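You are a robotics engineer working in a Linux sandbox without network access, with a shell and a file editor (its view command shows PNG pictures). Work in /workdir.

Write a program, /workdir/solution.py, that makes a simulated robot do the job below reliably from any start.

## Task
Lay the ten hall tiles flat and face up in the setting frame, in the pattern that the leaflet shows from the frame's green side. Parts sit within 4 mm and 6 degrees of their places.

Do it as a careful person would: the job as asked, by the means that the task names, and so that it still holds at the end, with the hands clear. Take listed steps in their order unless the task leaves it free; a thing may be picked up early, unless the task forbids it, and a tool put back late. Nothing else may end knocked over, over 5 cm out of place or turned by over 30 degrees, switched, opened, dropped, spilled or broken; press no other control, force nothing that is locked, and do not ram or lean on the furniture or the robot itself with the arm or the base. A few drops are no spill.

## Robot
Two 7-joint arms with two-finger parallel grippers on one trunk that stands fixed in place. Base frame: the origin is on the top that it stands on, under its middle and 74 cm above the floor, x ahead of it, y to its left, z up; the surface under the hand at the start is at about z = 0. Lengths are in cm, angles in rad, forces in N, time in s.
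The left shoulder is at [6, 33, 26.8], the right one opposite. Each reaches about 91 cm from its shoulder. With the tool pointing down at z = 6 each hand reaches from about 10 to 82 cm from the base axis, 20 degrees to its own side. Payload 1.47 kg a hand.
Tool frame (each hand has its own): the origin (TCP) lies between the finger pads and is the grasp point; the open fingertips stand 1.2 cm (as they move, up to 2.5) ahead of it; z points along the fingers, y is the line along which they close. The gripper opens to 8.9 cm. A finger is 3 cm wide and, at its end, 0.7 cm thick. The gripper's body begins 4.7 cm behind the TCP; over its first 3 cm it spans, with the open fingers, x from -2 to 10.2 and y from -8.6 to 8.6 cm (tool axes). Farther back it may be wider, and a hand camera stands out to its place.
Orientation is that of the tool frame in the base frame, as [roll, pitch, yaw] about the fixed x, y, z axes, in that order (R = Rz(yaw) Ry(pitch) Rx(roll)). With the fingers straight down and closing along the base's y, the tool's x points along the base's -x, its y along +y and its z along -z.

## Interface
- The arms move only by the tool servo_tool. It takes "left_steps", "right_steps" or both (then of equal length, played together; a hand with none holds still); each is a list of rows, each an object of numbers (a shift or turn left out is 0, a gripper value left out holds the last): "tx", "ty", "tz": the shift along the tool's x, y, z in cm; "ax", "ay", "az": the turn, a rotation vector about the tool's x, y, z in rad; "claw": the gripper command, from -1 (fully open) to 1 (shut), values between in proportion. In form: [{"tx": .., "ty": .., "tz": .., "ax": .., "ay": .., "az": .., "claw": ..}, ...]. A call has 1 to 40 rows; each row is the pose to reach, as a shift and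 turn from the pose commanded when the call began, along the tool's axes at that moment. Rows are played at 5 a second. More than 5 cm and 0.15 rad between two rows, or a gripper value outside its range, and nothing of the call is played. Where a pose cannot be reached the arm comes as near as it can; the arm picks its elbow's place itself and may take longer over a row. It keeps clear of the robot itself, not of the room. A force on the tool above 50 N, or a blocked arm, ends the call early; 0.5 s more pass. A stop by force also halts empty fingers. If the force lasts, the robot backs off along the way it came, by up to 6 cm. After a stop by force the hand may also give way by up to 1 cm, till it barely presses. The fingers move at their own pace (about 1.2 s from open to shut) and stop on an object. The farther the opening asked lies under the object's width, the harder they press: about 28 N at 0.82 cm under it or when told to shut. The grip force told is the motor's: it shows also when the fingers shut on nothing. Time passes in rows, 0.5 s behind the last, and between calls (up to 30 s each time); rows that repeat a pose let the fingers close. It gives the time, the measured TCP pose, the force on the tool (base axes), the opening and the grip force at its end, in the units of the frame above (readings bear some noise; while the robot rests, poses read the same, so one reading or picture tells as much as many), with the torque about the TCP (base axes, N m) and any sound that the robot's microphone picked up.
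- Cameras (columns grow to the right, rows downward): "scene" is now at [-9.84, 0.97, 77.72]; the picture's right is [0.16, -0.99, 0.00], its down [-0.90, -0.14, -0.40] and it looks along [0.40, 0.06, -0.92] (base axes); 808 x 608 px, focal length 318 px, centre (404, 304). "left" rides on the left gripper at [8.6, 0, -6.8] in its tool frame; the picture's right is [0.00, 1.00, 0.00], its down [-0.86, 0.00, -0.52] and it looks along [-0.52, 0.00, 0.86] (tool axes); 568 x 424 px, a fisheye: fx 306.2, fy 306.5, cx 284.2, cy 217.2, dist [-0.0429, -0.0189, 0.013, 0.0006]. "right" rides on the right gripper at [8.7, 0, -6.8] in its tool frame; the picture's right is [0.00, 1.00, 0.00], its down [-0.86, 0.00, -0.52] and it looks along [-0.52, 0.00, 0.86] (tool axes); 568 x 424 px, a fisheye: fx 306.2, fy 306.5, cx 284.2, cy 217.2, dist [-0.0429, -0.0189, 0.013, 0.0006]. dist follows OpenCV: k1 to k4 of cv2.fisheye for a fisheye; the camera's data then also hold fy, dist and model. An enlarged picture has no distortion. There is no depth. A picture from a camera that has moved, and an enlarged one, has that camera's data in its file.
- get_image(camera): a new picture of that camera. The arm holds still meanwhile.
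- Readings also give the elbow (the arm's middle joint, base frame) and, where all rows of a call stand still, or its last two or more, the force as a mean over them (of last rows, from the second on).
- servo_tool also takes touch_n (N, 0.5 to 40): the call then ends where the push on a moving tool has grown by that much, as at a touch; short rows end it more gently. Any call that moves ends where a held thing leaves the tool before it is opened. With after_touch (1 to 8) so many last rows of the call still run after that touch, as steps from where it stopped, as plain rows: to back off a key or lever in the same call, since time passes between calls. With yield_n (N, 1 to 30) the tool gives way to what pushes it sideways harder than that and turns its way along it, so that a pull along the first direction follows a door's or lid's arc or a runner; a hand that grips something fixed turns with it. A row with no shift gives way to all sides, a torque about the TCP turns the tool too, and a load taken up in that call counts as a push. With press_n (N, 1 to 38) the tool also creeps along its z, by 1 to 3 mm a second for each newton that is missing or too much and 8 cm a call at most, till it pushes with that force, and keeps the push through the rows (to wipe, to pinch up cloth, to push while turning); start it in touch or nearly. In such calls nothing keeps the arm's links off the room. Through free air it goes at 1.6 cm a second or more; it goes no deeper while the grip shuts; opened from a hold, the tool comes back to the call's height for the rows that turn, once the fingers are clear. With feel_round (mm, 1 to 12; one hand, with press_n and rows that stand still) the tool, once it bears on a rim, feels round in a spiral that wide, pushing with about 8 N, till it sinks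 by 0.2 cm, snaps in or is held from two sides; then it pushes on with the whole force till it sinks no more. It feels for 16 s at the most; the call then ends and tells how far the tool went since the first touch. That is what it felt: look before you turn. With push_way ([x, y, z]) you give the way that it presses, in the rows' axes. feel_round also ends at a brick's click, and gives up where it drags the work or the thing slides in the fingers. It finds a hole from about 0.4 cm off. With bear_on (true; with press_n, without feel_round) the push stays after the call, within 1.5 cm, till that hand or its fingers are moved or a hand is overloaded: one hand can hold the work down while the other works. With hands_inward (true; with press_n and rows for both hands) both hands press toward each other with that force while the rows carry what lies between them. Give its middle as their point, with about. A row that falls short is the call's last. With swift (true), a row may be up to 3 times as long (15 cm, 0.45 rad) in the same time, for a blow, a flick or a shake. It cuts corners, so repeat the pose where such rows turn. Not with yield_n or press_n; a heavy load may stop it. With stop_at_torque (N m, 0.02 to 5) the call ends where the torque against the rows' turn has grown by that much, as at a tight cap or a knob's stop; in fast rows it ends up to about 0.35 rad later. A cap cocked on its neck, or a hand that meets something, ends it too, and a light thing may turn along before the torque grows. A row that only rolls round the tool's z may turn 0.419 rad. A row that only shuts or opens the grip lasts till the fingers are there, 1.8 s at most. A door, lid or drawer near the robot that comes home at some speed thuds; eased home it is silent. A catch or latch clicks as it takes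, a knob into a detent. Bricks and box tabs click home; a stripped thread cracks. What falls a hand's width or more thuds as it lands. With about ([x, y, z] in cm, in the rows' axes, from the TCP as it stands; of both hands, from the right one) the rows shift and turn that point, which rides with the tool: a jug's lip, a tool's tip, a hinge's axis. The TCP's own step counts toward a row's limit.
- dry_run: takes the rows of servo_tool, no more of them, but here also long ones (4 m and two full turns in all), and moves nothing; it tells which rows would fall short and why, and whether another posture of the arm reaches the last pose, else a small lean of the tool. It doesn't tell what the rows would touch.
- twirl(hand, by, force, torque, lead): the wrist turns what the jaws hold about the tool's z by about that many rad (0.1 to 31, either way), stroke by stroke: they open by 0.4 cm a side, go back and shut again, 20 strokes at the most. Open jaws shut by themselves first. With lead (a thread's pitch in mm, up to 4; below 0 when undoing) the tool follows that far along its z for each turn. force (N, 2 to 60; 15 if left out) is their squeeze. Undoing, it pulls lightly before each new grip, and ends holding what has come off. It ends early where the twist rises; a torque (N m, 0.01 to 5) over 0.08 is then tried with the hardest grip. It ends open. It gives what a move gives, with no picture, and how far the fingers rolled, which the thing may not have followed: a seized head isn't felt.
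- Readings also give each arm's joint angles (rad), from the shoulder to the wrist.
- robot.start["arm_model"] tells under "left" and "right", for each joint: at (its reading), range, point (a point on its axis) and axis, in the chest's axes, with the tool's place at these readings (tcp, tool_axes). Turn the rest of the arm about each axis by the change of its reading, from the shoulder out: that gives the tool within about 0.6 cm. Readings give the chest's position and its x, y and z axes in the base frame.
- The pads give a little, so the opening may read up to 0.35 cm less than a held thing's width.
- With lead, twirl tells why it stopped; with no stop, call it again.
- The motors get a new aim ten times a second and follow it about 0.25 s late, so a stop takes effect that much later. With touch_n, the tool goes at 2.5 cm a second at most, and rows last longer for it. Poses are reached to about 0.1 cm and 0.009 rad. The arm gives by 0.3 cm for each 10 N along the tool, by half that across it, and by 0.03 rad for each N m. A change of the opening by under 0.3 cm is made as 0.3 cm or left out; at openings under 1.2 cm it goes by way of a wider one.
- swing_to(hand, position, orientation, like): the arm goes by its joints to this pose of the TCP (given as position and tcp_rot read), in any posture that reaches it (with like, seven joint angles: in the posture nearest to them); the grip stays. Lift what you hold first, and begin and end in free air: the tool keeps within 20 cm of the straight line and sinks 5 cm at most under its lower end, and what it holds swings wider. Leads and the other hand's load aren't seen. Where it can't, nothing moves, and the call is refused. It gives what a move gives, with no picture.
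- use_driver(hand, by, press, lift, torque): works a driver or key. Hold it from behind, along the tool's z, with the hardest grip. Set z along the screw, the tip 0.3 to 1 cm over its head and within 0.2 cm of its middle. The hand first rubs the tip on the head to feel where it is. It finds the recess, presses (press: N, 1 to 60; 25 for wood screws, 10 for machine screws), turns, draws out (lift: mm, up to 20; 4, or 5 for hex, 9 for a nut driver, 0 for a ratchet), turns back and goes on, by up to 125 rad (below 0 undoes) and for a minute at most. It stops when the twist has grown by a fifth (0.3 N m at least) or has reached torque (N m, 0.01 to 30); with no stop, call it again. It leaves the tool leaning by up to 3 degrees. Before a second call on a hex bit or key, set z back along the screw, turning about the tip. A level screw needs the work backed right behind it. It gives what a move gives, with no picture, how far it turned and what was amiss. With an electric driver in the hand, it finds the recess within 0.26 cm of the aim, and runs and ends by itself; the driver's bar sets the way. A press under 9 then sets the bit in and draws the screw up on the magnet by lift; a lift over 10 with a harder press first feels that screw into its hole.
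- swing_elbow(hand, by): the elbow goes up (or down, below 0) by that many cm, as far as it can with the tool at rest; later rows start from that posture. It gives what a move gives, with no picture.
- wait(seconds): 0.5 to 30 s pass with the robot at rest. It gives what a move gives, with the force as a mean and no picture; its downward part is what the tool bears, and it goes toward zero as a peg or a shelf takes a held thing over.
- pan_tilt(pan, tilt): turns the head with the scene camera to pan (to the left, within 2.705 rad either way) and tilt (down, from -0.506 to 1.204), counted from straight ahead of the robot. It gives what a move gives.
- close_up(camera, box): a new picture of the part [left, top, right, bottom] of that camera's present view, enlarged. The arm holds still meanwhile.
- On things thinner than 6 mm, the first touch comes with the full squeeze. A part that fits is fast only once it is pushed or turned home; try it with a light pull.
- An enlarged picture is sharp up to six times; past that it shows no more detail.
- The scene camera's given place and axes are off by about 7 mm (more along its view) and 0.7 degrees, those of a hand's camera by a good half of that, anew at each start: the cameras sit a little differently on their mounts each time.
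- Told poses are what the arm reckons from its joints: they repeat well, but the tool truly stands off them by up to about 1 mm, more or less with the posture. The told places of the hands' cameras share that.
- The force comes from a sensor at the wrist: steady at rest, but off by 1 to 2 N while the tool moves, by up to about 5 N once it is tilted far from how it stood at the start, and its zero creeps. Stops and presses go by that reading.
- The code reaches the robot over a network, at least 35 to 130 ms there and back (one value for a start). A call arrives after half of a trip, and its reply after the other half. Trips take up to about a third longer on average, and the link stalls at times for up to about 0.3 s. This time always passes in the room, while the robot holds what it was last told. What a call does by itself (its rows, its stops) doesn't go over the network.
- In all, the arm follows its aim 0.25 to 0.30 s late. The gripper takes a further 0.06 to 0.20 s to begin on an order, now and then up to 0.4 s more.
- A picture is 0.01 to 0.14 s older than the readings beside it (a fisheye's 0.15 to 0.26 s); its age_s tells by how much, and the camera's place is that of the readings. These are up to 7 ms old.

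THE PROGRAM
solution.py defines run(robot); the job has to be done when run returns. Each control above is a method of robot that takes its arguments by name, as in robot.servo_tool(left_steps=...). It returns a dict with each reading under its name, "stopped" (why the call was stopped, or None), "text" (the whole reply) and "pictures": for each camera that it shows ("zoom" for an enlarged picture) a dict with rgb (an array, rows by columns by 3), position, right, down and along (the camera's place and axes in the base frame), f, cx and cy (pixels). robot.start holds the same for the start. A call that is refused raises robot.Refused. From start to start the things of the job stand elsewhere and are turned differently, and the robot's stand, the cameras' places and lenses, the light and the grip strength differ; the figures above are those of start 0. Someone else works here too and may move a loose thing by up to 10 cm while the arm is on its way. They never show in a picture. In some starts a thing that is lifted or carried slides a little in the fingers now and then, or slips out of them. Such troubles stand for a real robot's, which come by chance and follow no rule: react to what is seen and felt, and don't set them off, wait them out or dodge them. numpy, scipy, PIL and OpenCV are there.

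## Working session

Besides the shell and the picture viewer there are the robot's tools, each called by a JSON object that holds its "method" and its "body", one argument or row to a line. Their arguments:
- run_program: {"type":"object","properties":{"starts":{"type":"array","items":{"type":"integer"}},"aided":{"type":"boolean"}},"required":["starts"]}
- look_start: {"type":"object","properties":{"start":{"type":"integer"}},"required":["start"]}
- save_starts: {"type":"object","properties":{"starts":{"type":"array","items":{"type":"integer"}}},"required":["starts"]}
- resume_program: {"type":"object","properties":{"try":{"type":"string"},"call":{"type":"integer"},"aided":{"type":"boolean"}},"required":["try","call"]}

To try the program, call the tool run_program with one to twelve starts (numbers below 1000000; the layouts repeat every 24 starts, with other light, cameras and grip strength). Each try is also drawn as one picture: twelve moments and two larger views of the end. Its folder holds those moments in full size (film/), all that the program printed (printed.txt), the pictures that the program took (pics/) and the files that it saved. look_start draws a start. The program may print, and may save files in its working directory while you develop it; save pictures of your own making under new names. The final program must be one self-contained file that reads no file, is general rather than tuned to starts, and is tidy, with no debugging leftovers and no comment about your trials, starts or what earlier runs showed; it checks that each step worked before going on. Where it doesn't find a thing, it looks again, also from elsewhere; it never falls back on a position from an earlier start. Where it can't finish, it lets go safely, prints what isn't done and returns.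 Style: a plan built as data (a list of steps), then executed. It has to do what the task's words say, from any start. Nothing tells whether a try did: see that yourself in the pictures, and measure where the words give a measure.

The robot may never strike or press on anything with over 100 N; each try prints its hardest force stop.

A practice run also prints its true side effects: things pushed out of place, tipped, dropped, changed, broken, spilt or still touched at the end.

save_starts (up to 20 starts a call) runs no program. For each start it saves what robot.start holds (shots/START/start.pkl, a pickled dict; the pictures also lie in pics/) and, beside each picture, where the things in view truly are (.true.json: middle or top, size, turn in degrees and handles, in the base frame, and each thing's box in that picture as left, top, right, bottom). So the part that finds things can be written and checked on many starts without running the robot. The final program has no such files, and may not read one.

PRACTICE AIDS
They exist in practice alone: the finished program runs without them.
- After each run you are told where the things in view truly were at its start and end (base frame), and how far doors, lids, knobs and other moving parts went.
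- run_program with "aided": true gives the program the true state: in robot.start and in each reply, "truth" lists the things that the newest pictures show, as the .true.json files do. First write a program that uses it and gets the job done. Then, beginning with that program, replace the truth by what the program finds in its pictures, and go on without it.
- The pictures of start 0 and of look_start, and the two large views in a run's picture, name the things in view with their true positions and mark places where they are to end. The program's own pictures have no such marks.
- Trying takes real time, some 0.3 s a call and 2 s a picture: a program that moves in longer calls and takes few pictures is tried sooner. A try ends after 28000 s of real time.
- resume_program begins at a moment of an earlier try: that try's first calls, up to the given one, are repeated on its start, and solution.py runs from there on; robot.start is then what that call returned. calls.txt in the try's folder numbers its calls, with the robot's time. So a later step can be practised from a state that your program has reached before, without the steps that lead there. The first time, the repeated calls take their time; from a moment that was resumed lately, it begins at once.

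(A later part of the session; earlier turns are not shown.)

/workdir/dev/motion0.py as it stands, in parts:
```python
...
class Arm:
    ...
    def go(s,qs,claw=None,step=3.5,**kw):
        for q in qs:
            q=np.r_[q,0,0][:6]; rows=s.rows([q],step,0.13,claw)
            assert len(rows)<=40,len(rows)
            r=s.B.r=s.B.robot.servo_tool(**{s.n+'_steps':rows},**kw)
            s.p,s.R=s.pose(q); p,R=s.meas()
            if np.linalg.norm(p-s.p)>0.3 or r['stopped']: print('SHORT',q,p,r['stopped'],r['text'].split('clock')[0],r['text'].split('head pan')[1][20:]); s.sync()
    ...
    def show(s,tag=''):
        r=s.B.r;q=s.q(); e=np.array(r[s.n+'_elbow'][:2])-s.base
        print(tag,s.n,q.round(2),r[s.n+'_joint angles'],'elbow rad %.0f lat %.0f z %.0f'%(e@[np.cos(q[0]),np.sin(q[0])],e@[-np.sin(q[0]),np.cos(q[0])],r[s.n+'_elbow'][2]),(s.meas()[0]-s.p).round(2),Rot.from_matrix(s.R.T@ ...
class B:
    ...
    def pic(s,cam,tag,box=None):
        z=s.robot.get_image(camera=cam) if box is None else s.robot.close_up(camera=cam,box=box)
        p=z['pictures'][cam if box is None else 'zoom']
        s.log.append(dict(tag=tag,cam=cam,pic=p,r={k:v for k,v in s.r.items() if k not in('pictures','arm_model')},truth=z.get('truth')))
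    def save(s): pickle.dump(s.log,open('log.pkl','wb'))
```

View /workdir/dev/v.png

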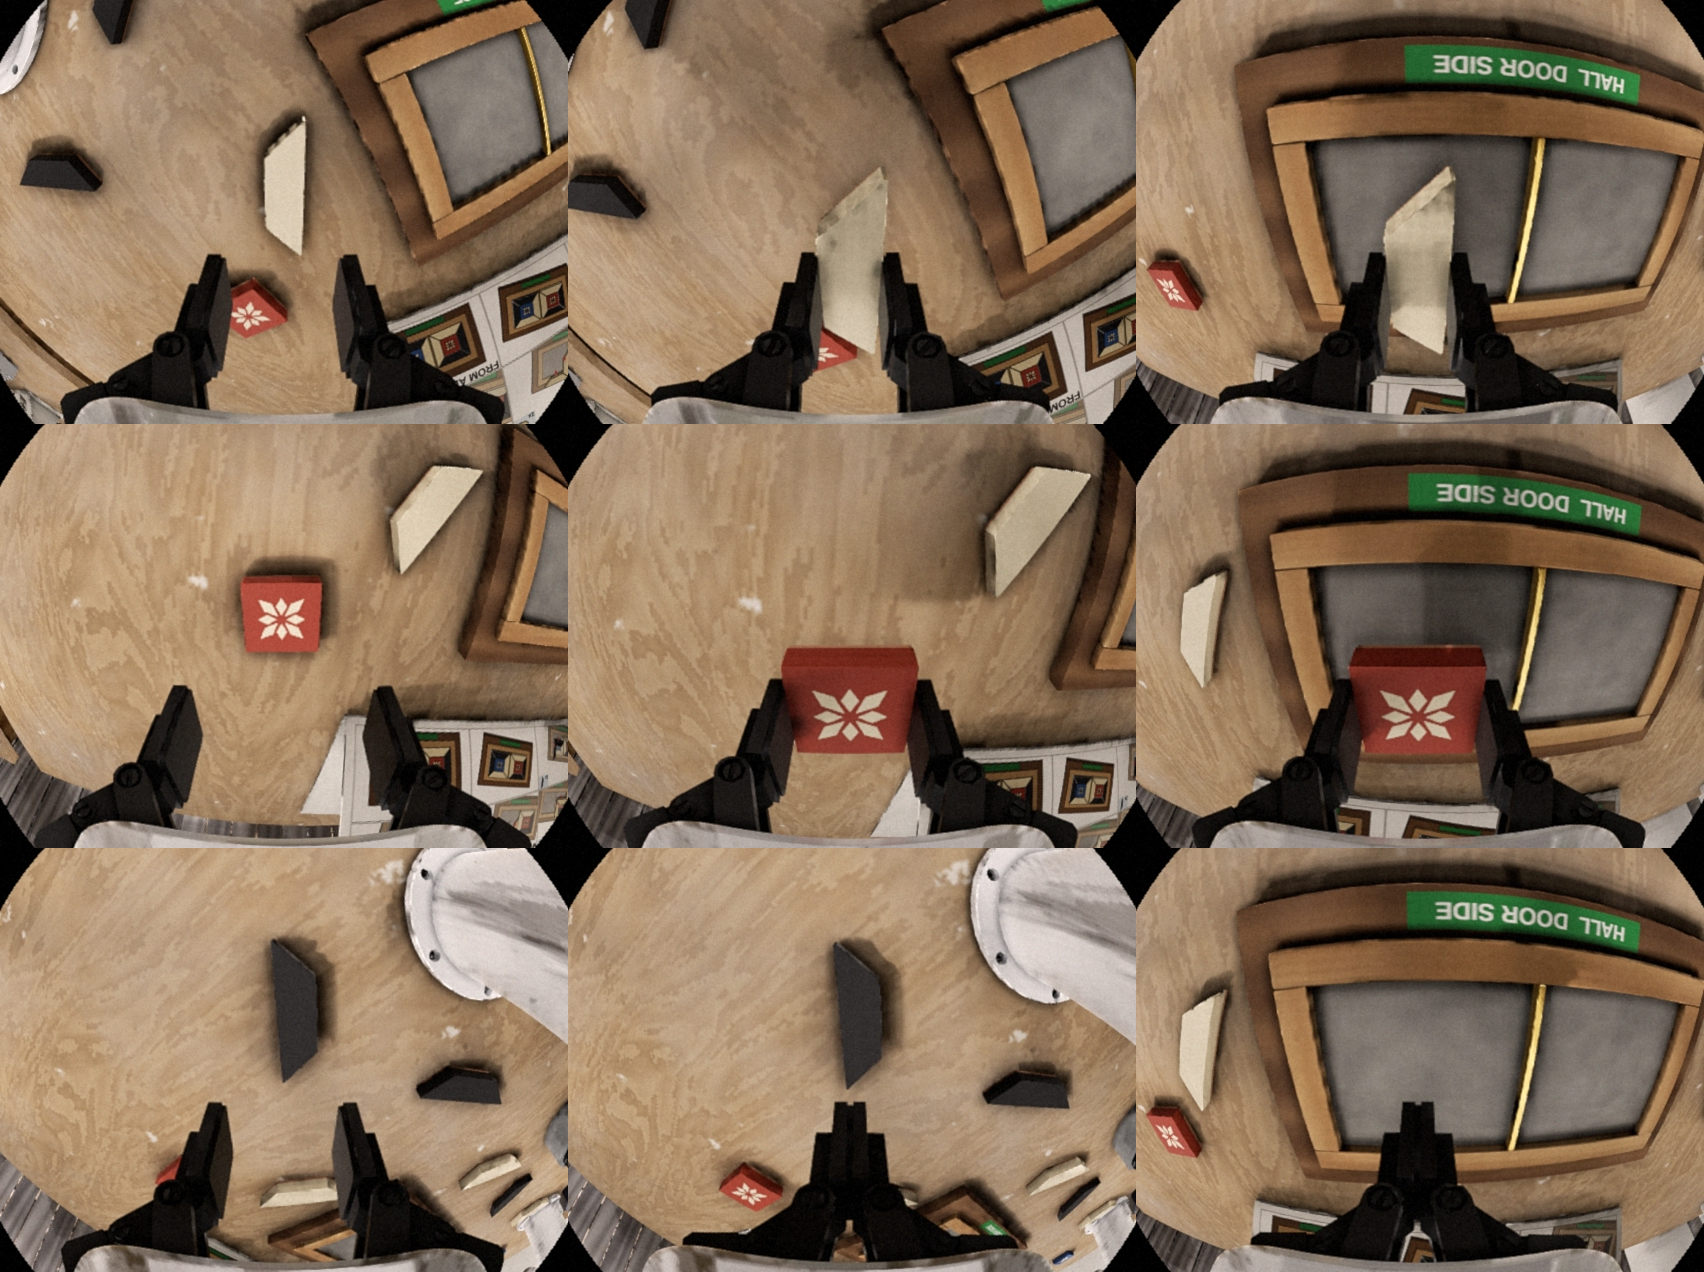

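View /workdir/dev/v2.png

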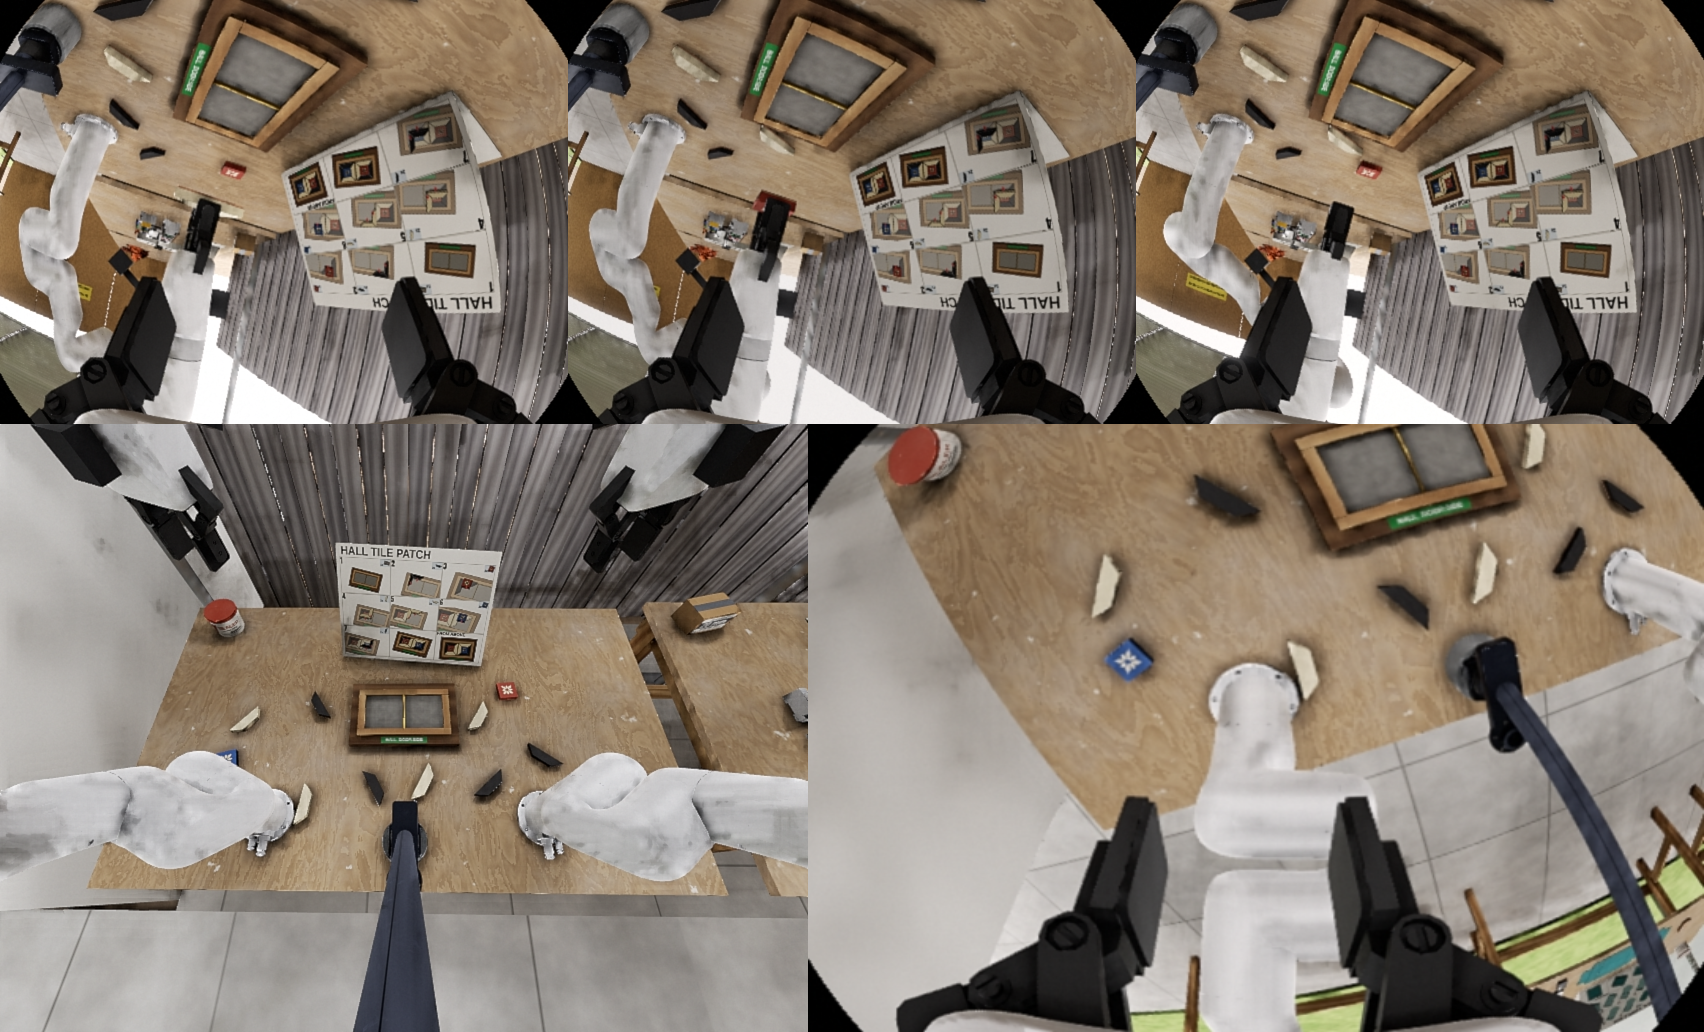

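```bash
cd /workdir; cat dev/motion0.py > solution.py; cat >> solution.py <<'EOF'

def run(robot):
    b=B(robot)
    for a in (b.L,b.R):
        q=a.q()
        a.go([[q[0],32,45,q[3]],[-0.4*a.side,22,56,0]])
        a.show('park')
    b.r=robot.pan_tilt(pan=0,tilt=1.1)
    b.pic('scene','park'); b.pic('left','park'); b.pic('right','park')
    b.save()
EOF
```

```text
(no output)
```

{"method": "run_program", "body": {
  "starts": [0,1,2,3,4,5,6,7,8,9,10,11],
  "aided": true
}}

```text
start 0: the program ran to its end; ended at 16 s after 8 calls; force stops 0; side effects: none; picture: runs/009_start0/film.png
truly, at the start (base frame, cm): tile setting frame middle [33.8, 0.6, 1.3], turned -89.0 degrees; red flower tile middle [41.4, -28.7, 0.8], turned -85.0 degrees; black mitred tile middle [13.2, 7.5, 0.8], turned -152.0 degrees; black mitred tile middle [21.2, -35.3, 0.8], turned 54.0 degrees; cream mitred tile middle [32.6, -20.1, 0.8], turned 150.0 degrees; cream mitred tile middle [31.0, 43.2, 0.8], turned 141.0 degrees; blue flower tile middle [19.6, 45.9, 0.8], turned -165.0 degrees; cream mitred tile middle [8.6, 24.3, 0.8], turned 173.0 degrees; cream mitred tile middle [14.2, -4.8, 0.8], turned 154.0 degrees; black mitred tile middle [36.0, 24.3, 0.8], turned 32.0 degrees; black mitred tile middle [13.7, -21.2, 0.8], turned 132.0 degrees; hall tile leaflet middle [62.0, -2.2, 13.3], turned -95.0 degrees; tile sealer tub middle [66.0, 57.0, 3.8], turned -76.0 degrees
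truly, at the end (base frame, cm): tile setting frame middle [33.8, 0.6, 1.3], turned -89.0 degrees; red flower tile middle [41.4, -28.7, 0.8], turned -85.0 degrees; black mitred tile middle [13.2, 7.5, 0.8], turned -152.0 degrees; black mitred tile middle [21.2, -35.3, 0.8], turned 54.0 degrees; cream mitred tile middle [32.6, -20.1, 0.8], turned 150.0 degrees; cream mitred tile middle [31.0, 43.2, 0.8], turned 141.0 degrees; blue flower tile middle [19.6, 45.9, 0.8], turned -165.0 degrees; cream mitred tile middle [8.6, 24.3, 0.8], turned 173.0 degrees; cream mitred tile middle [14.2, -4.8, 0.8], turned 154.0 degrees; black mitred tile middle [36.0, 24.3, 0.8], turned 32.0 degrees; black mitred tile middle [13.7, -21.2, 0.8], turned 132.0 degrees
park left [-0.4 22.  56.  -0.   0.   0. ] [0.496, -0.504, -0.042, 1.477, -0.028, 2.169, 0.044] elbow rad -10 lat 1 z 55 [ 0.02 -0.01  0.02] [ 0.004  0.002 -0.   ]
park right [ 0.4 22.  56.  -0.  -0.   0. ] [0.667, -0.511, -0.119, 1.475, -0.073, 2.175, 0.127] elbow rad -9 lat -3 z 55 [-0.04  0.05  0.03] [-0.004 -0.     0.007]

start 1: the program ran to its end; ended at 18 s after 8 calls; force stops 0; side effects: none; picture: runs/009_start1/film.png
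truly, at the start (base frame, cm): tile setting frame middle [34.4, 21.6, 1.3], turned -6.0 degrees; red flower tile middle [19.7, 1.5, 0.8], turned -98.0 degrees; black mitred tile middle [26.0, 50.8, 0.8], turned -117.0 degrees; black mitred tile middle [23.5, -20.8, 0.8], turned 178.0 degrees; cream mitred tile middle [47.2, -0.2, 0.8], turned 84.0 degrees; cream mitred tile middle [19.3, 62.3, 0.8], turned 17.0 degrees; blue flower tile middle [32.6, 62.1, 0.8], turned 108.0 degrees; cream mitred tile middle [55.9, 59.6, 0.8], turned -115.0 degrees; cream mitred tile middle [36.7, 3.5, 0.8], turned 179.0 degrees; black mitred tile middle [38.7, 43.9, 0.8], turned -121.0 degrees; black mitred tile middle [31.9, -4.5, 0.8], turned -179.0 degrees; hall tile leaflet middle [64.8, 24.3, 13.3], turned -100.0 degrees
truly, at the end (base frame, cm): tile setting frame middle [34.4, 21.6, 1.3], turned -6.0 degrees; red flower tile middle [19.7, 1.5, 0.8], turned -98.0 degrees; black mitred tile middle [26.0, 50.8, 0.8], turned -117.0 degrees; black mitred tile middle [23.5, -20.8, 0.8], turned 178.0 degrees; cream mitred tile middle [47.2, -0.2, 0.8], turned 84.0 degrees; cream mitred tile middle [19.3, 62.3, 0.8], turned 17.0 degrees; blue flower tile middle [32.6, 62.1, 0.8], turned 108.0 degrees; cream mitred tile middle [55.9, 59.6, 0.8], turned -115.0 degrees; cream mitred tile middle [36.7, 3.5, 0.8], turned 179.0 degrees; black mitred tile middle [38.7, 43.9, 0.8], turned -121.0 degrees; black mitred tile middle [31.9, -4.5, 0.8], turned -179.0 degrees
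park left [-0.4 22.  56.  -0.   0.   0. ] [0.433, -0.504, -0.016, 1.477, -0.01, 2.166, 0.012] elbow rad -10 lat 0 z 55 [0.08 0.01 0.  ] [-0.001  0.002  0.001]
park right [ 0.4 22.  56.  -0.  -0.   0. ] [-0.016, -0.522, 0.185, 1.473, 0.115, 2.182, -0.183] elbow rad -9 lat 5 z 55 [-0.02  0.01 -0.01] [ 0.002 -0.002  0.005]

start 2: the program ran to its end; ended at 17 s after 8 calls; force stops 0; side effects: none; picture: runs/009_start2/film.png
truly, at the start (base frame, cm): tile setting frame middle [35.9, -9.8, 1.3], turned -89.0 degrees; red flower tile middle [32.5, -41.8, 0.8], turned -39.0 degrees; black mitred tile middle [22.0, 34.0, 0.8], turned 174.0 degrees; black mitred tile middle [29.0, -49.9, 0.8], turned 20.0 degrees; cream mitred tile middle [18.5, -16.4, 0.8], turned 169.0 degrees; cream mitred tile middle [30.6, 25.9, 0.8], turned 6.0 degrees; blue flower tile middle [7.3, 10.5, 0.8], turned -170.0 degrees; cream mitred tile middle [19.6, 6.0, 0.8], turned -117.0 degrees; cream mitred tile middle [23.2, -32.4, 0.8], turned 110.0 degrees; black mitred tile middle [33.4, 11.2, 0.8], turned -26.0 degrees; black mitred tile middle [45.6, -42.4, 0.8], turned 132.0 degrees; hall tile leaflet middle [60.1, -9.7, 13.3], turned -88.0 degrees
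truly, at the end (base frame, cm): tile setting frame middle [35.9, -9.8, 1.3], turned -89.0 degrees; red flower tile middle [32.5, -41.8, 0.8], turned -39.0 degrees; black mitred tile middle [22.0, 34.0, 0.8], turned 174.0 degrees; black mitred tile middle [29.0, -49.9, 0.8], turned 20.0 degrees; cream mitred tile middle [18.5, -16.4, 0.8], turned 169.0 degrees; cream mitred tile middle [30.6, 25.9, 0.8], turned 6.0 degrees; blue flower tile middle [7.3, 10.5, 0.8], turned -170.0 degrees; cream mitred tile middle [19.6, 6.0, 0.8], turned -117.0 degrees; cream mitred tile middle [23.2, -32.4, 0.8], turned 110.0 degrees; black mitred tile middle [33.4, 11.2, 0.8], turned -26.0 degrees; black mitred tile middle [45.6, -42.4, 0.8], turned 132.0 degrees
park left [-0.4 22.  56.   0.   0.   0. ] [-0.18, -0.545, 0.253, 1.475, 0.162, 2.19, -0.265] elbow rad -8 lat -7 z 55 [-0.08 -0.04 -0.06] [-0.002  0.    -0.002]
park right [ 0.4 22.  56.   0.  -0.   0. ] [0.002, -0.52, 0.183, 1.473, 0.105, 2.178, -0.182] elbow rad -9 lat 5 z 55 [0.01 0.09 0.  ] [-0.006  0.    -0.005]

start 3: the program ran to its end; ended at 17 s after 8 calls; force stops 0; side effects: none; picture: runs/009_start3/film.png
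truly, at the start (base frame, cm): tile setting frame middle [30.1, -37.9, 1.3], turned 175.0 degrees; red flower tile middle [38.8, -58.7, 0.8], turned -166.0 degrees; black mitred tile middle [30.5, -12.8, 0.8], turned 18.0 degrees; black mitred tile middle [8.2, -52.6, 0.8], turned 60.0 degrees; cream mitred tile middle [27.9, -81.7, 0.8], turned -175.0 degrees; cream mitred tile middle [51.4, 7.4, 0.8], turned 143.0 degrees; blue flower tile middle [38.7, -4.4, 0.8], turned 76.0 degrees; cream mitred tile middle [5.6, -18.3, 0.8], turned -107.0 degrees; cream mitred tile middle [13.5, -67.1, 0.8], turned 110.0 degrees; black mitred tile middle [27.7, 3.9, 0.8], turned 105.0 degrees; black mitred tile middle [31.1, -64.1, 0.8], turned -103.0 degrees; hall tile leaflet middle [58.4, -35.4, 13.3], turned -93.0 degrees
truly, at the end (base frame, cm): tile setting frame middle [30.1, -37.9, 1.3], turned 175.0 degrees; red flower tile middle [38.8, -58.7, 0.8], turned -166.0 degrees; black mitred tile middle [30.5, -12.8, 0.8], turned 18.0 degrees; black mitred tile middle [8.2, -52.6, 0.8], turned 60.0 degrees; cream mitred tile middle [27.9, -81.7, 0.8], turned -175.0 degrees; cream mitred tile middle [51.4, 7.4, 0.8], turned 143.0 degrees; blue flower tile middle [38.7, -4.4, 0.8], turned 76.0 degrees; cream mitred tile middle [5.6, -18.3, 0.8], turned -107.0 degrees; cream mitred tile middle [13.5, -67.1, 0.8], turned 110.0 degrees; black mitred tile middle [27.7, 3.9, 0.8], turned 105.0 degrees; black mitred tile middle [31.1, -64.1, 0.8], turned -103.0 degrees
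park left [-0.4 22.  56.  -0.   0.   0. ] [0.005, -0.525, 0.178, 1.478, 0.11, 2.176, -0.178] elbow rad -9 lat -5 z 55 [-0.08 -0.04 -0.01] [-0.002  0.002  0.001]
park right [ 0.4 22.  56.   0.  -0.   0. ] [-0.328, -0.562, 0.312, 1.466, 0.202, 2.203, -0.339] elbow rad -7 lat 9 z 54 [ 0.06  0.02 -0.02] [-0.004 -0.     0.002]

start 4: the program ran to its end; ended at 17 s after 8 calls; force stops 0; side effects: none; picture: runs/009_start4/film.png
truly, at the start (base frame, cm): tile setting frame middle [33.1, 5.3, 1.3], turned -88.0 degrees; red flower tile middle [20.1, -19.0, 0.8], turned -99.0 degrees; black mitred tile middle [13.8, 6.4, 0.8], turned 63.0 degrees; black mitred tile middle [41.3, -16.5, 0.8], turned 153.0 degrees; cream mitred tile middle [44.3, -33.5, 0.8], turned 0.0 degrees; cream mitred tile middle [45.2, 32.3, 0.8], turned -106.0 degrees; blue flower tile middle [14.9, 20.8, 0.8], turned 58.0 degrees; cream mitred tile middle [19.8, 38.1, 0.8], turned 83.0 degrees; cream mitred tile middle [26.6, -35.3, 0.8], turned 56.0 degrees; black mitred tile middle [13.6, -9.9, 0.8], turned 152.0 degrees; black mitred tile middle [41.3, -45.0, 0.8], turned 36.0 degrees; hall tile leaflet middle [59.9, -8.9, 13.3], turned -86.0 degrees
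truly, at the end (base frame, cm): tile setting frame middle [33.1, 5.3, 1.3], turned -88.0 degrees; red flower tile middle [20.1, -19.0, 0.8], turned -99.0 degrees; black mitred tile middle [13.8, 6.4, 0.8], turned 63.0 degrees; black mitred tile middle [41.3, -16.5, 0.8], turned 153.0 degrees; cream mitred tile middle [44.3, -33.5, 0.8], turned 0.0 degrees; cream mitred tile middle [45.2, 32.3, 0.8], turned -106.0 degrees; blue flower tile middle [14.9, 20.8, 0.8], turned 58.0 degrees; cream mitred tile middle [19.8, 38.1, 0.8], turned 83.0 degrees; cream mitred tile middle [26.6, -35.3, 0.8], turned 56.0 degrees; black mitred tile middle [13.6, -9.9, 0.8], turned 152.0 degrees; black mitred tile middle [41.3, -45.0, 0.8], turned 36.0 degrees
park left [-0.4 22.  56.   0.   0.   0. ] [-0.37, -0.567, 0.328, 1.463, 0.216, 2.213, -0.354] elbow rad -7 lat -9 z 54 [-0.02 -0.06  0.01] [ 0.    -0.002 -0.006]
park right [ 0.4 22.  56.  -0.  -0.   0. ] [0.148, -0.511, 0.117, 1.477, 0.065, 2.171, -0.112] elbow rad -9 lat 3 z 55 [ 0.01 -0.03 -0.01] [-0.004  0.002  0.   ]

start 5: the program ran to its end; ended at 15 s after 8 calls; force stops 0; side effects: none; picture: runs/009_start5/film.png
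truly, at the start (base frame, cm): tile setting frame middle [29.4, 20.9, 1.3], turned -98.0 degrees; red flower tile middle [29.5, 0.7, 0.8], turned -179.0 degrees; black mitred tile middle [44.3, 23.9, 0.8], turned 90.0 degrees; black mitred tile middle [39.4, -4.6, 0.8], turned -63.0 degrees; cream mitred tile middle [24.4, -25.9, 0.8], turned 4.0 degrees; cream mitred tile middle [48.9, 41.7, 0.8], turned 7.0 degrees; blue flower tile middle [27.2, 48.7, 0.8], turned -99.0 degrees; cream mitred tile middle [20.7, 68.9, 0.8], turned -56.0 degrees; cream mitred tile middle [50.5, -16.0, 0.8], turned 39.0 degrees; black mitred tile middle [12.6, 44.9, 0.8], turned -125.0 degrees; black mitred tile middle [14.7, -5.3, 0.8], turned -15.0 degrees; hall tile leaflet middle [60.1, 14.7, 13.3], turned -99.0 degrees
truly, at the end (base frame, cm): tile setting frame middle [29.4, 20.9, 1.3], turned -98.0 degrees; red flower tile middle [29.5, 0.7, 0.8], turned -179.0 degrees; black mitred tile middle [44.3, 23.9, 0.8], turned 90.0 degrees; black mitred tile middle [39.4, -4.6, 0.8], turned -63.0 degrees; cream mitred tile middle [24.4, -25.9, 0.8], turned 4.0 degrees; cream mitred tile middle [48.9, 41.7, 0.8], turned 7.0 degrees; blue flower tile middle [27.2, 48.7, 0.8], turned -99.0 degrees; cream mitred tile middle [20.7, 68.9, 0.8], turned -56.0 degrees; cream mitred tile middle [50.5, -16.0, 0.8], turned 39.0 degrees; black mitred tile middle [12.6, 44.9, 0.8], turned -125.0 degrees; black mitred tile middle [14.7, -5.3, 0.8], turned -15.0 degrees
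park left [-0.4 22.  56.   0.   0.   0. ] [0.534, -0.508, -0.059, 1.48, -0.038, 2.168, 0.061] elbow rad -10 lat 2 z 55 [-0.    0.01 -0.05] [ 0.004  0.002 -0.   ]
park right [ 0.4 22.  56.  -0.  -0.   0. ] [-0.351, -0.569, 0.318, 1.468, 0.209, 2.206, -0.353] elbow rad -7 lat 9 z 54 [-0.05 -0.02  0.02] [-0.002  0.003  0.   ]

start 6: the program ran to its end; ended at 15 s after 8 calls; force stops 0; side effects: none; picture: runs/009_start6/film.png
truly, at the start (base frame, cm): tile setting frame middle [35.4, -10.2, 1.3], turned -95.0 degrees; red flower tile middle [12.7, -13.0, 0.8], turned -105.0 degrees; black mitred tile middle [22.8, 30.7, 0.8], turned -159.0 degrees; black mitred tile middle [36.2, -53.1, 0.8], turned 51.0 degrees; cream mitred tile middle [21.8, -35.3, 0.8], turned 106.0 degrees; cream mitred tile middle [37.2, 11.4, 0.8], turned 130.0 degrees; blue flower tile middle [38.4, 25.2, 0.8], turned 41.0 degrees; cream mitred tile middle [15.0, 0.2, 0.8], turned -23.0 degrees; cream mitred tile middle [52.9, -44.2, 0.8], turned 151.0 degrees; black mitred tile middle [13.1, 15.3, 0.8], turned 148.0 degrees; black mitred tile middle [44.1, -33.2, 0.8], turned -73.0 degrees; hall tile leaflet middle [59.9, -5.3, 13.3], turned -90.0 degrees
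truly, at the end (base frame, cm): tile setting frame middle [35.4, -10.2, 1.3], turned -95.0 degrees; red flower tile middle [12.7, -13.0, 0.8], turned -105.0 degrees; black mitred tile middle [22.8, 30.7, 0.8], turned -159.0 degrees; black mitred tile middle [36.2, -53.1, 0.8], turned 51.0 degrees; cream mitred tile middle [21.8, -35.3, 0.8], turned 106.0 degrees; cream mitred tile middle [37.2, 11.4, 0.8], turned 130.0 degrees; blue flower tile middle [38.4, 25.2, 0.8], turned 41.0 degrees; cream mitred tile middle [15.0, 0.2, 0.8], turned -23.0 degrees; cream mitred tile middle [52.9, -44.2, 0.8], turned 151.0 degrees; black mitred tile middle [13.1, 15.3, 0.8], turned 148.0 degrees; black mitred tile middle [44.1, -33.2, 0.8], turned -73.0 degrees
park left [-0.4 22.  56.   0.   0.   0. ] [-0.021, -0.524, 0.19, 1.473, 0.117, 2.18, -0.185] elbow rad -9 lat -5 z 55 [-0.01 -0.07  0.02] [ 0.001  0.002 -0.004]
park right [ 0.4 22.  56.   0.  -0.   0. ] [0.482, -0.506, -0.037, 1.478, -0.023, 2.166, 0.04] elbow rad -10 lat -1 z 55 [0.04 0.06 0.02] [-0.001  0.004  0.002]

start 7: the program ran to its end; ended at 16 s after 8 calls; force stops 0; side effects: none; picture: runs/009_start7/film.png
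truly, at the start (base frame, cm): tile setting frame middle [26.1, -3.3, 1.3], turned 1.0 degrees; red flower tile middle [56.0, -31.1, 0.8], turned -105.0 degrees; black mitred tile middle [40.5, 13.1, 0.8], turned 170.0 degrees; black mitred tile middle [15.9, -44.1, 0.8], turned 123.0 degrees; cream mitred tile middle [42.0, -19.6, 0.8], turned -132.0 degrees; cream mitred tile middle [13.9, 15.2, 0.8], turned 57.0 degrees; blue flower tile middle [28.0, 30.5, 0.8], turned -62.0 degrees; cream mitred tile middle [46.0, 39.1, 0.8], turned 96.0 degrees; cream mitred tile middle [7.5, -20.2, 0.8], turned -66.0 degrees; black mitred tile middle [37.1, 44.9, 0.8], turned 30.0 degrees; black mitred tile middle [39.9, -36.8, 0.8], turned -167.0 degrees; hall tile leaflet middle [59.9, 9.8, 13.3], turned -91.0 degrees
truly, at the end (base frame, cm): tile setting frame middle [26.1, -3.3, 1.3], turned 1.0 degrees; red flower tile middle [56.0, -31.1, 0.8], turned -105.0 degrees; black mitred tile middle [40.5, 13.1, 0.8], turned 170.0 degrees; black mitred tile middle [15.9, -44.1, 0.8], turned 123.0 degrees; cream mitred tile middle [42.0, -19.6, 0.8], turned -132.0 degrees; cream mitred tile middle [13.9, 15.2, 0.8], turned 57.0 degrees; blue flower tile middle [28.0, 30.5, 0.8], turned -62.0 degrees; cream mitred tile middle [46.0, 39.1, 0.8], turned 96.0 degrees; cream mitred tile middle [7.5, -20.2, 0.8], turned -66.0 degrees; black mitred tile middle [37.1, 44.9, 0.8], turned 30.0 degrees; black mitred tile middle [39.9, -36.8, 0.8], turned -167.0 degrees
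park left [-0.4 22.  56.   0.   0.   0. ] [-0.243, -0.552, 0.279, 1.473, 0.18, 2.192, -0.3] elbow rad -8 lat -8 z 54 [ 0.04 -0.02 -0.03] [0.001 0.004 0.002]
park right [ 0.4 22.  56.  -0.  -0.   0. ] [0.319, -0.508, 0.035, 1.478, 0.024, 2.169, -0.031] elbow rad -10 lat 1 z 55 [-0.06 -0.03  0.02] [0.004 0.002 0.004]

start 8: the program ran to its end; ended at 17 s after 8 calls; force stops 0; side effects: none; picture: runs/009_start8/film.png
truly, at the start (base frame, cm): tile setting frame middle [34.4, -7.6, 1.3], turned 106.0 degrees; red flower tile middle [29.5, -29.0, 0.8], turned 76.0 degrees; black mitred tile middle [12.3, -0.5, 0.8], turned 133.0 degrees; black mitred tile middle [43.8, -45.2, 0.8], turned 52.0 degrees; cream mitred tile middle [19.9, -46.9, 0.8], turned -9.0 degrees; cream mitred tile middle [44.8, 23.7, 0.8], turned -22.0 degrees; blue flower tile middle [19.8, 33.1, 0.8], turned -72.0 degrees; cream mitred tile middle [18.5, 16.2, 0.8], turned 106.0 degrees; cream mitred tile middle [17.5, -26.9, 0.8], turned -86.0 degrees; black mitred tile middle [5.5, 17.9, 0.8], turned -11.0 degrees; black mitred tile middle [30.2, -45.0, 0.8], turned -56.0 degrees; hall tile leaflet middle [61.8, -8.6, 13.3], turned -95.0 degrees
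truly, at the end (base frame, cm): tile setting frame middle [34.4, -7.6, 1.3], turned 106.0 degrees; red flower tile middle [29.5, -29.0, 0.8], turned 76.0 degrees; black mitred tile middle [12.3, -0.5, 0.8], turned 133.0 degrees; black mitred tile middle [43.8, -45.2, 0.8], turned 52.0 degrees; cream mitred tile middle [19.9, -46.9, 0.8], turned -9.0 degrees; cream mitred tile middle [44.8, 23.7, 0.8], turned -22.0 degrees; blue flower tile middle [19.8, 33.1, 0.8], turned -72.0 degrees; cream mitred tile middle [18.5, 16.2, 0.8], turned 106.0 degrees; cream mitred tile middle [17.5, -26.9, 0.8], turned -86.0 degrees; black mitred tile middle [5.5, 17.9, 0.8], turned -11.0 degrees; black mitred tile middle [30.2, -45.0, 0.8], turned -56.0 degrees
park left [-0.4 22.  56.   0.   0.   0. ] [-0.613, -0.62, 0.398, 1.454, 0.295, 2.244, -0.49] elbow rad -5 lat -12 z 54 [-0.   -0.07  0.06] [ 0.001  0.004 -0.004]
park right [ 0.4 22.  56.  -0.  -0.   0. ] [-0.059, -0.529, 0.208, 1.473, 0.122, 2.182, -0.211] elbow rad -9 lat 6 z 55 [-0.03  0.    0.  ] [-0.006  0.002 -0.003]

start 9: the program ran to its end; ended at 16 s after 8 calls; force stops 0; side effects: none; picture: runs/009_start9/film.png
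truly, at the start (base frame, cm): tile setting frame middle [42.4, 25.1, 1.3], turned -68.0 degrees; red flower tile middle [17.5, 20.4, 0.8], turned 55.0 degrees; black mitred tile middle [75.2, 42.6, 0.8], turned 106.0 degrees; black mitred tile middle [11.5, 2.0, 0.8], turned -151.0 degrees; cream mitred tile middle [14.2, -6.0, 0.8], turned -119.0 degrees; cream mitred tile middle [50.9, 53.2, 0.8], turned 29.0 degrees; blue flower tile middle [51.2, 64.6, 0.8], turned -161.0 degrees; cream mitred tile middle [70.8, 32.3, 0.8], turned -47.0 degrees; cream mitred tile middle [27.2, -15.7, 0.8], turned 76.0 degrees; black mitred tile middle [59.9, 42.8, 0.8], turned -120.0 degrees; black mitred tile middle [6.7, 11.2, 0.8], turned 57.0 degrees; hall tile leaflet middle [57.2, -1.4, 13.3], turned -133.0 degrees
truly, at the end (base frame, cm): tile setting frame middle [42.4, 25.1, 1.3], turned -68.0 degrees; red flower tile middle [17.5, 20.4, 0.8], turned 55.0 degrees; black mitred tile middle [75.2, 42.6, 0.8], turned 106.0 degrees; black mitred tile middle [11.5, 2.0, 0.8], turned -151.0 degrees; cream mitred tile middle [14.2, -6.0, 0.8], turned -119.0 degrees; cream mitred tile middle [50.9, 53.2, 0.8], turned 29.0 degrees; blue flower tile middle [51.2, 64.6, 0.8], turned -161.0 degrees; cream mitred tile middle [70.8, 32.3, 0.8], turned -47.0 degrees; cream mitred tile middle [27.2, -15.7, 0.8], turned 76.0 degrees; black mitred tile middle [59.9, 42.8, 0.8], turned -120.0 degrees; black mitred tile middle [6.7, 11.2, 0.8], turned 57.0 degrees
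park left [-0.4 22.  56.   0.   0.   0. ] [0.115, -0.51, 0.133, 1.475, 0.075, 2.176, -0.131] elbow rad -9 lat -3 z 55 [ 0.03 -0.02 -0.08] [ 0.002 -0.007  0.005]
park right [ 0.4 22.  56.  -0.  -0.   0. ] [-0.08, -0.531, 0.213, 1.473, 0.133, 2.182, -0.216] elbow rad -9 lat 6 z 55 [-0.02  0.02  0.04] [0.    0.003 0.002]

start 10: the program ran to its end; ended at 17 s after 8 calls; force stops 0; side effects: none; picture: runs/009_start10/film.png
truly, at the start (base frame, cm): tile setting frame middle [32.6, 23.8, 1.3], turned -95.0 degrees; red flower tile middle [51.9, -6.5, 0.8], turned 60.0 degrees; black mitred tile middle [32.7, 66.3, 0.8], turned -79.0 degrees; black mitred tile middle [12.5, 6.8, 0.8], turned 66.0 degrees; cream mitred tile middle [45.7, 2.7, 0.8], turned 166.0 degrees; cream mitred tile middle [15.0, 62.6, 0.8], turned -20.0 degrees; blue flower tile middle [42.7, 62.5, 0.8], turned 165.0 degrees; cream mitred tile middle [23.5, 45.9, 0.8], turned -43.0 degrees; cream mitred tile middle [26.0, -13.4, 0.8], turned 92.0 degrees; black mitred tile middle [52.1, 28.6, 0.8], turned 102.0 degrees; black mitred tile middle [33.7, -19.7, 0.8], turned 67.0 degrees; hall tile leaflet middle [67.2, 26.2, 13.3], turned -93.0 degrees
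truly, at the end (base frame, cm): tile setting frame middle [32.6, 23.8, 1.3], turned -95.0 degrees; red flower tile middle [51.9, -6.5, 0.8], turned 60.0 degrees; black mitred tile middle [32.7, 66.3, 0.8], turned -79.0 degrees; black mitred tile middle [12.5, 6.8, 0.8], turned 66.0 degrees; cream mitred tile middle [45.7, 2.7, 0.8], turned 166.0 degrees; cream mitred tile middle [15.0, 62.6, 0.8], turned -20.0 degrees; blue flower tile middle [42.7, 62.5, 0.8], turned 165.0 degrees; cream mitred tile middle [23.5, 45.9, 0.8], turned -43.0 degrees; cream mitred tile middle [26.0, -13.4, 0.8], turned 92.0 degrees; black mitred tile middle [52.1, 28.6, 0.8], turned 102.0 degrees; black mitred tile middle [33.7, -19.7, 0.8], turned 67.0 degrees
park left [-0.4 22.  56.   0.   0.   0. ] [0.469, -0.506, -0.03, 1.478, -0.023, 2.168, 0.03] elbow rad -10 lat 1 z 55 [0.01 0.04 0.  ] [0.004 0.002 0.002]
park right [ 0.4 22.  56.  -0.  -0.   0. ] [-0.244, -0.553, 0.274, 1.471, 0.183, 2.196, -0.297] elbow rad -8 lat 8 z 54 [-0.04 -0.05  0.01] [0.006 0.004 0.005]

start 11: the program ran to its end; ended at 16 s after 8 calls; force stops 0; side effects: none; picture: runs/009_start11/film.png
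truly, at the start (base frame, cm): tile setting frame middle [40.8, -13.1, 1.3], turned -45.0 degrees; red flower tile middle [47.2, -52.2, 0.8], turned -152.0 degrees; black mitred tile middle [29.6, -25.5, 0.8], turned 3.0 degrees; black mitred tile middle [52.9, -38.6, 0.8], turned -107.0 degrees; cream mitred tile middle [31.4, -43.3, 0.8], turned -143.0 degrees; cream mitred tile middle [26.4, 4.6, 0.8], turned 154.0 degrees; blue flower tile middle [33.0, 19.4, 0.8], turned 87.0 degrees; cream mitred tile middle [15.9, -19.1, 0.8], turned -166.0 degrees; cream mitred tile middle [76.3, -30.2, 0.8], turned 128.0 degrees; black mitred tile middle [1.4, -13.8, 0.8], turned -126.0 degrees; black mitred tile middle [57.5, -56.9, 0.8], turned 72.0 degrees; hall tile leaflet middle [61.1, 0.8, 13.3], turned -37.0 degrees
truly, at the end (base frame, cm): tile setting frame middle [40.8, -13.1, 1.3], turned -45.0 degrees; red flower tile middle [47.2, -52.2, 0.8], turned -152.0 degrees; black mitred tile middle [29.6, -25.5, 0.8], turned 3.0 degrees; black mitred tile middle [52.9, -38.6, 0.8], turned -107.0 degrees; cream mitred tile middle [31.4, -43.3, 0.8], turned -143.0 degrees; cream mitred tile middle [26.4, 4.6, 0.8], turned 154.0 degrees; blue flower tile middle [33.0, 19.4, 0.8], turned 87.0 degrees; cream mitred tile middle [15.9, -19.1, 0.8], turned -166.0 degrees; cream mitred tile middle [76.3, -30.2, 0.8], turned 128.0 degrees; black mitred tile middle [1.4, -13.8, 0.8], turned -126.0 degrees; black mitred tile middle [57.5, -56.9, 0.8], turned 72.0 degrees
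park left [-0.4 22.  56.   0.   0.   0. ] [-0.272, -0.552, 0.29, 1.464, 0.188, 2.201, -0.312] elbow rad -8 lat -8 z 54 [-0.   -0.03  0.07] [-0.002  0.002  0.002]
park right [ 0.4 22.  56.  -0.  -0.   0. ] [0.017, -0.524, 0.171, 1.478, 0.106, 2.176, -0.175] elbow rad -9 lat 5 z 55 [-0.06 -0.06 -0.02] [ 0.002  0.003 -0.   ]
```

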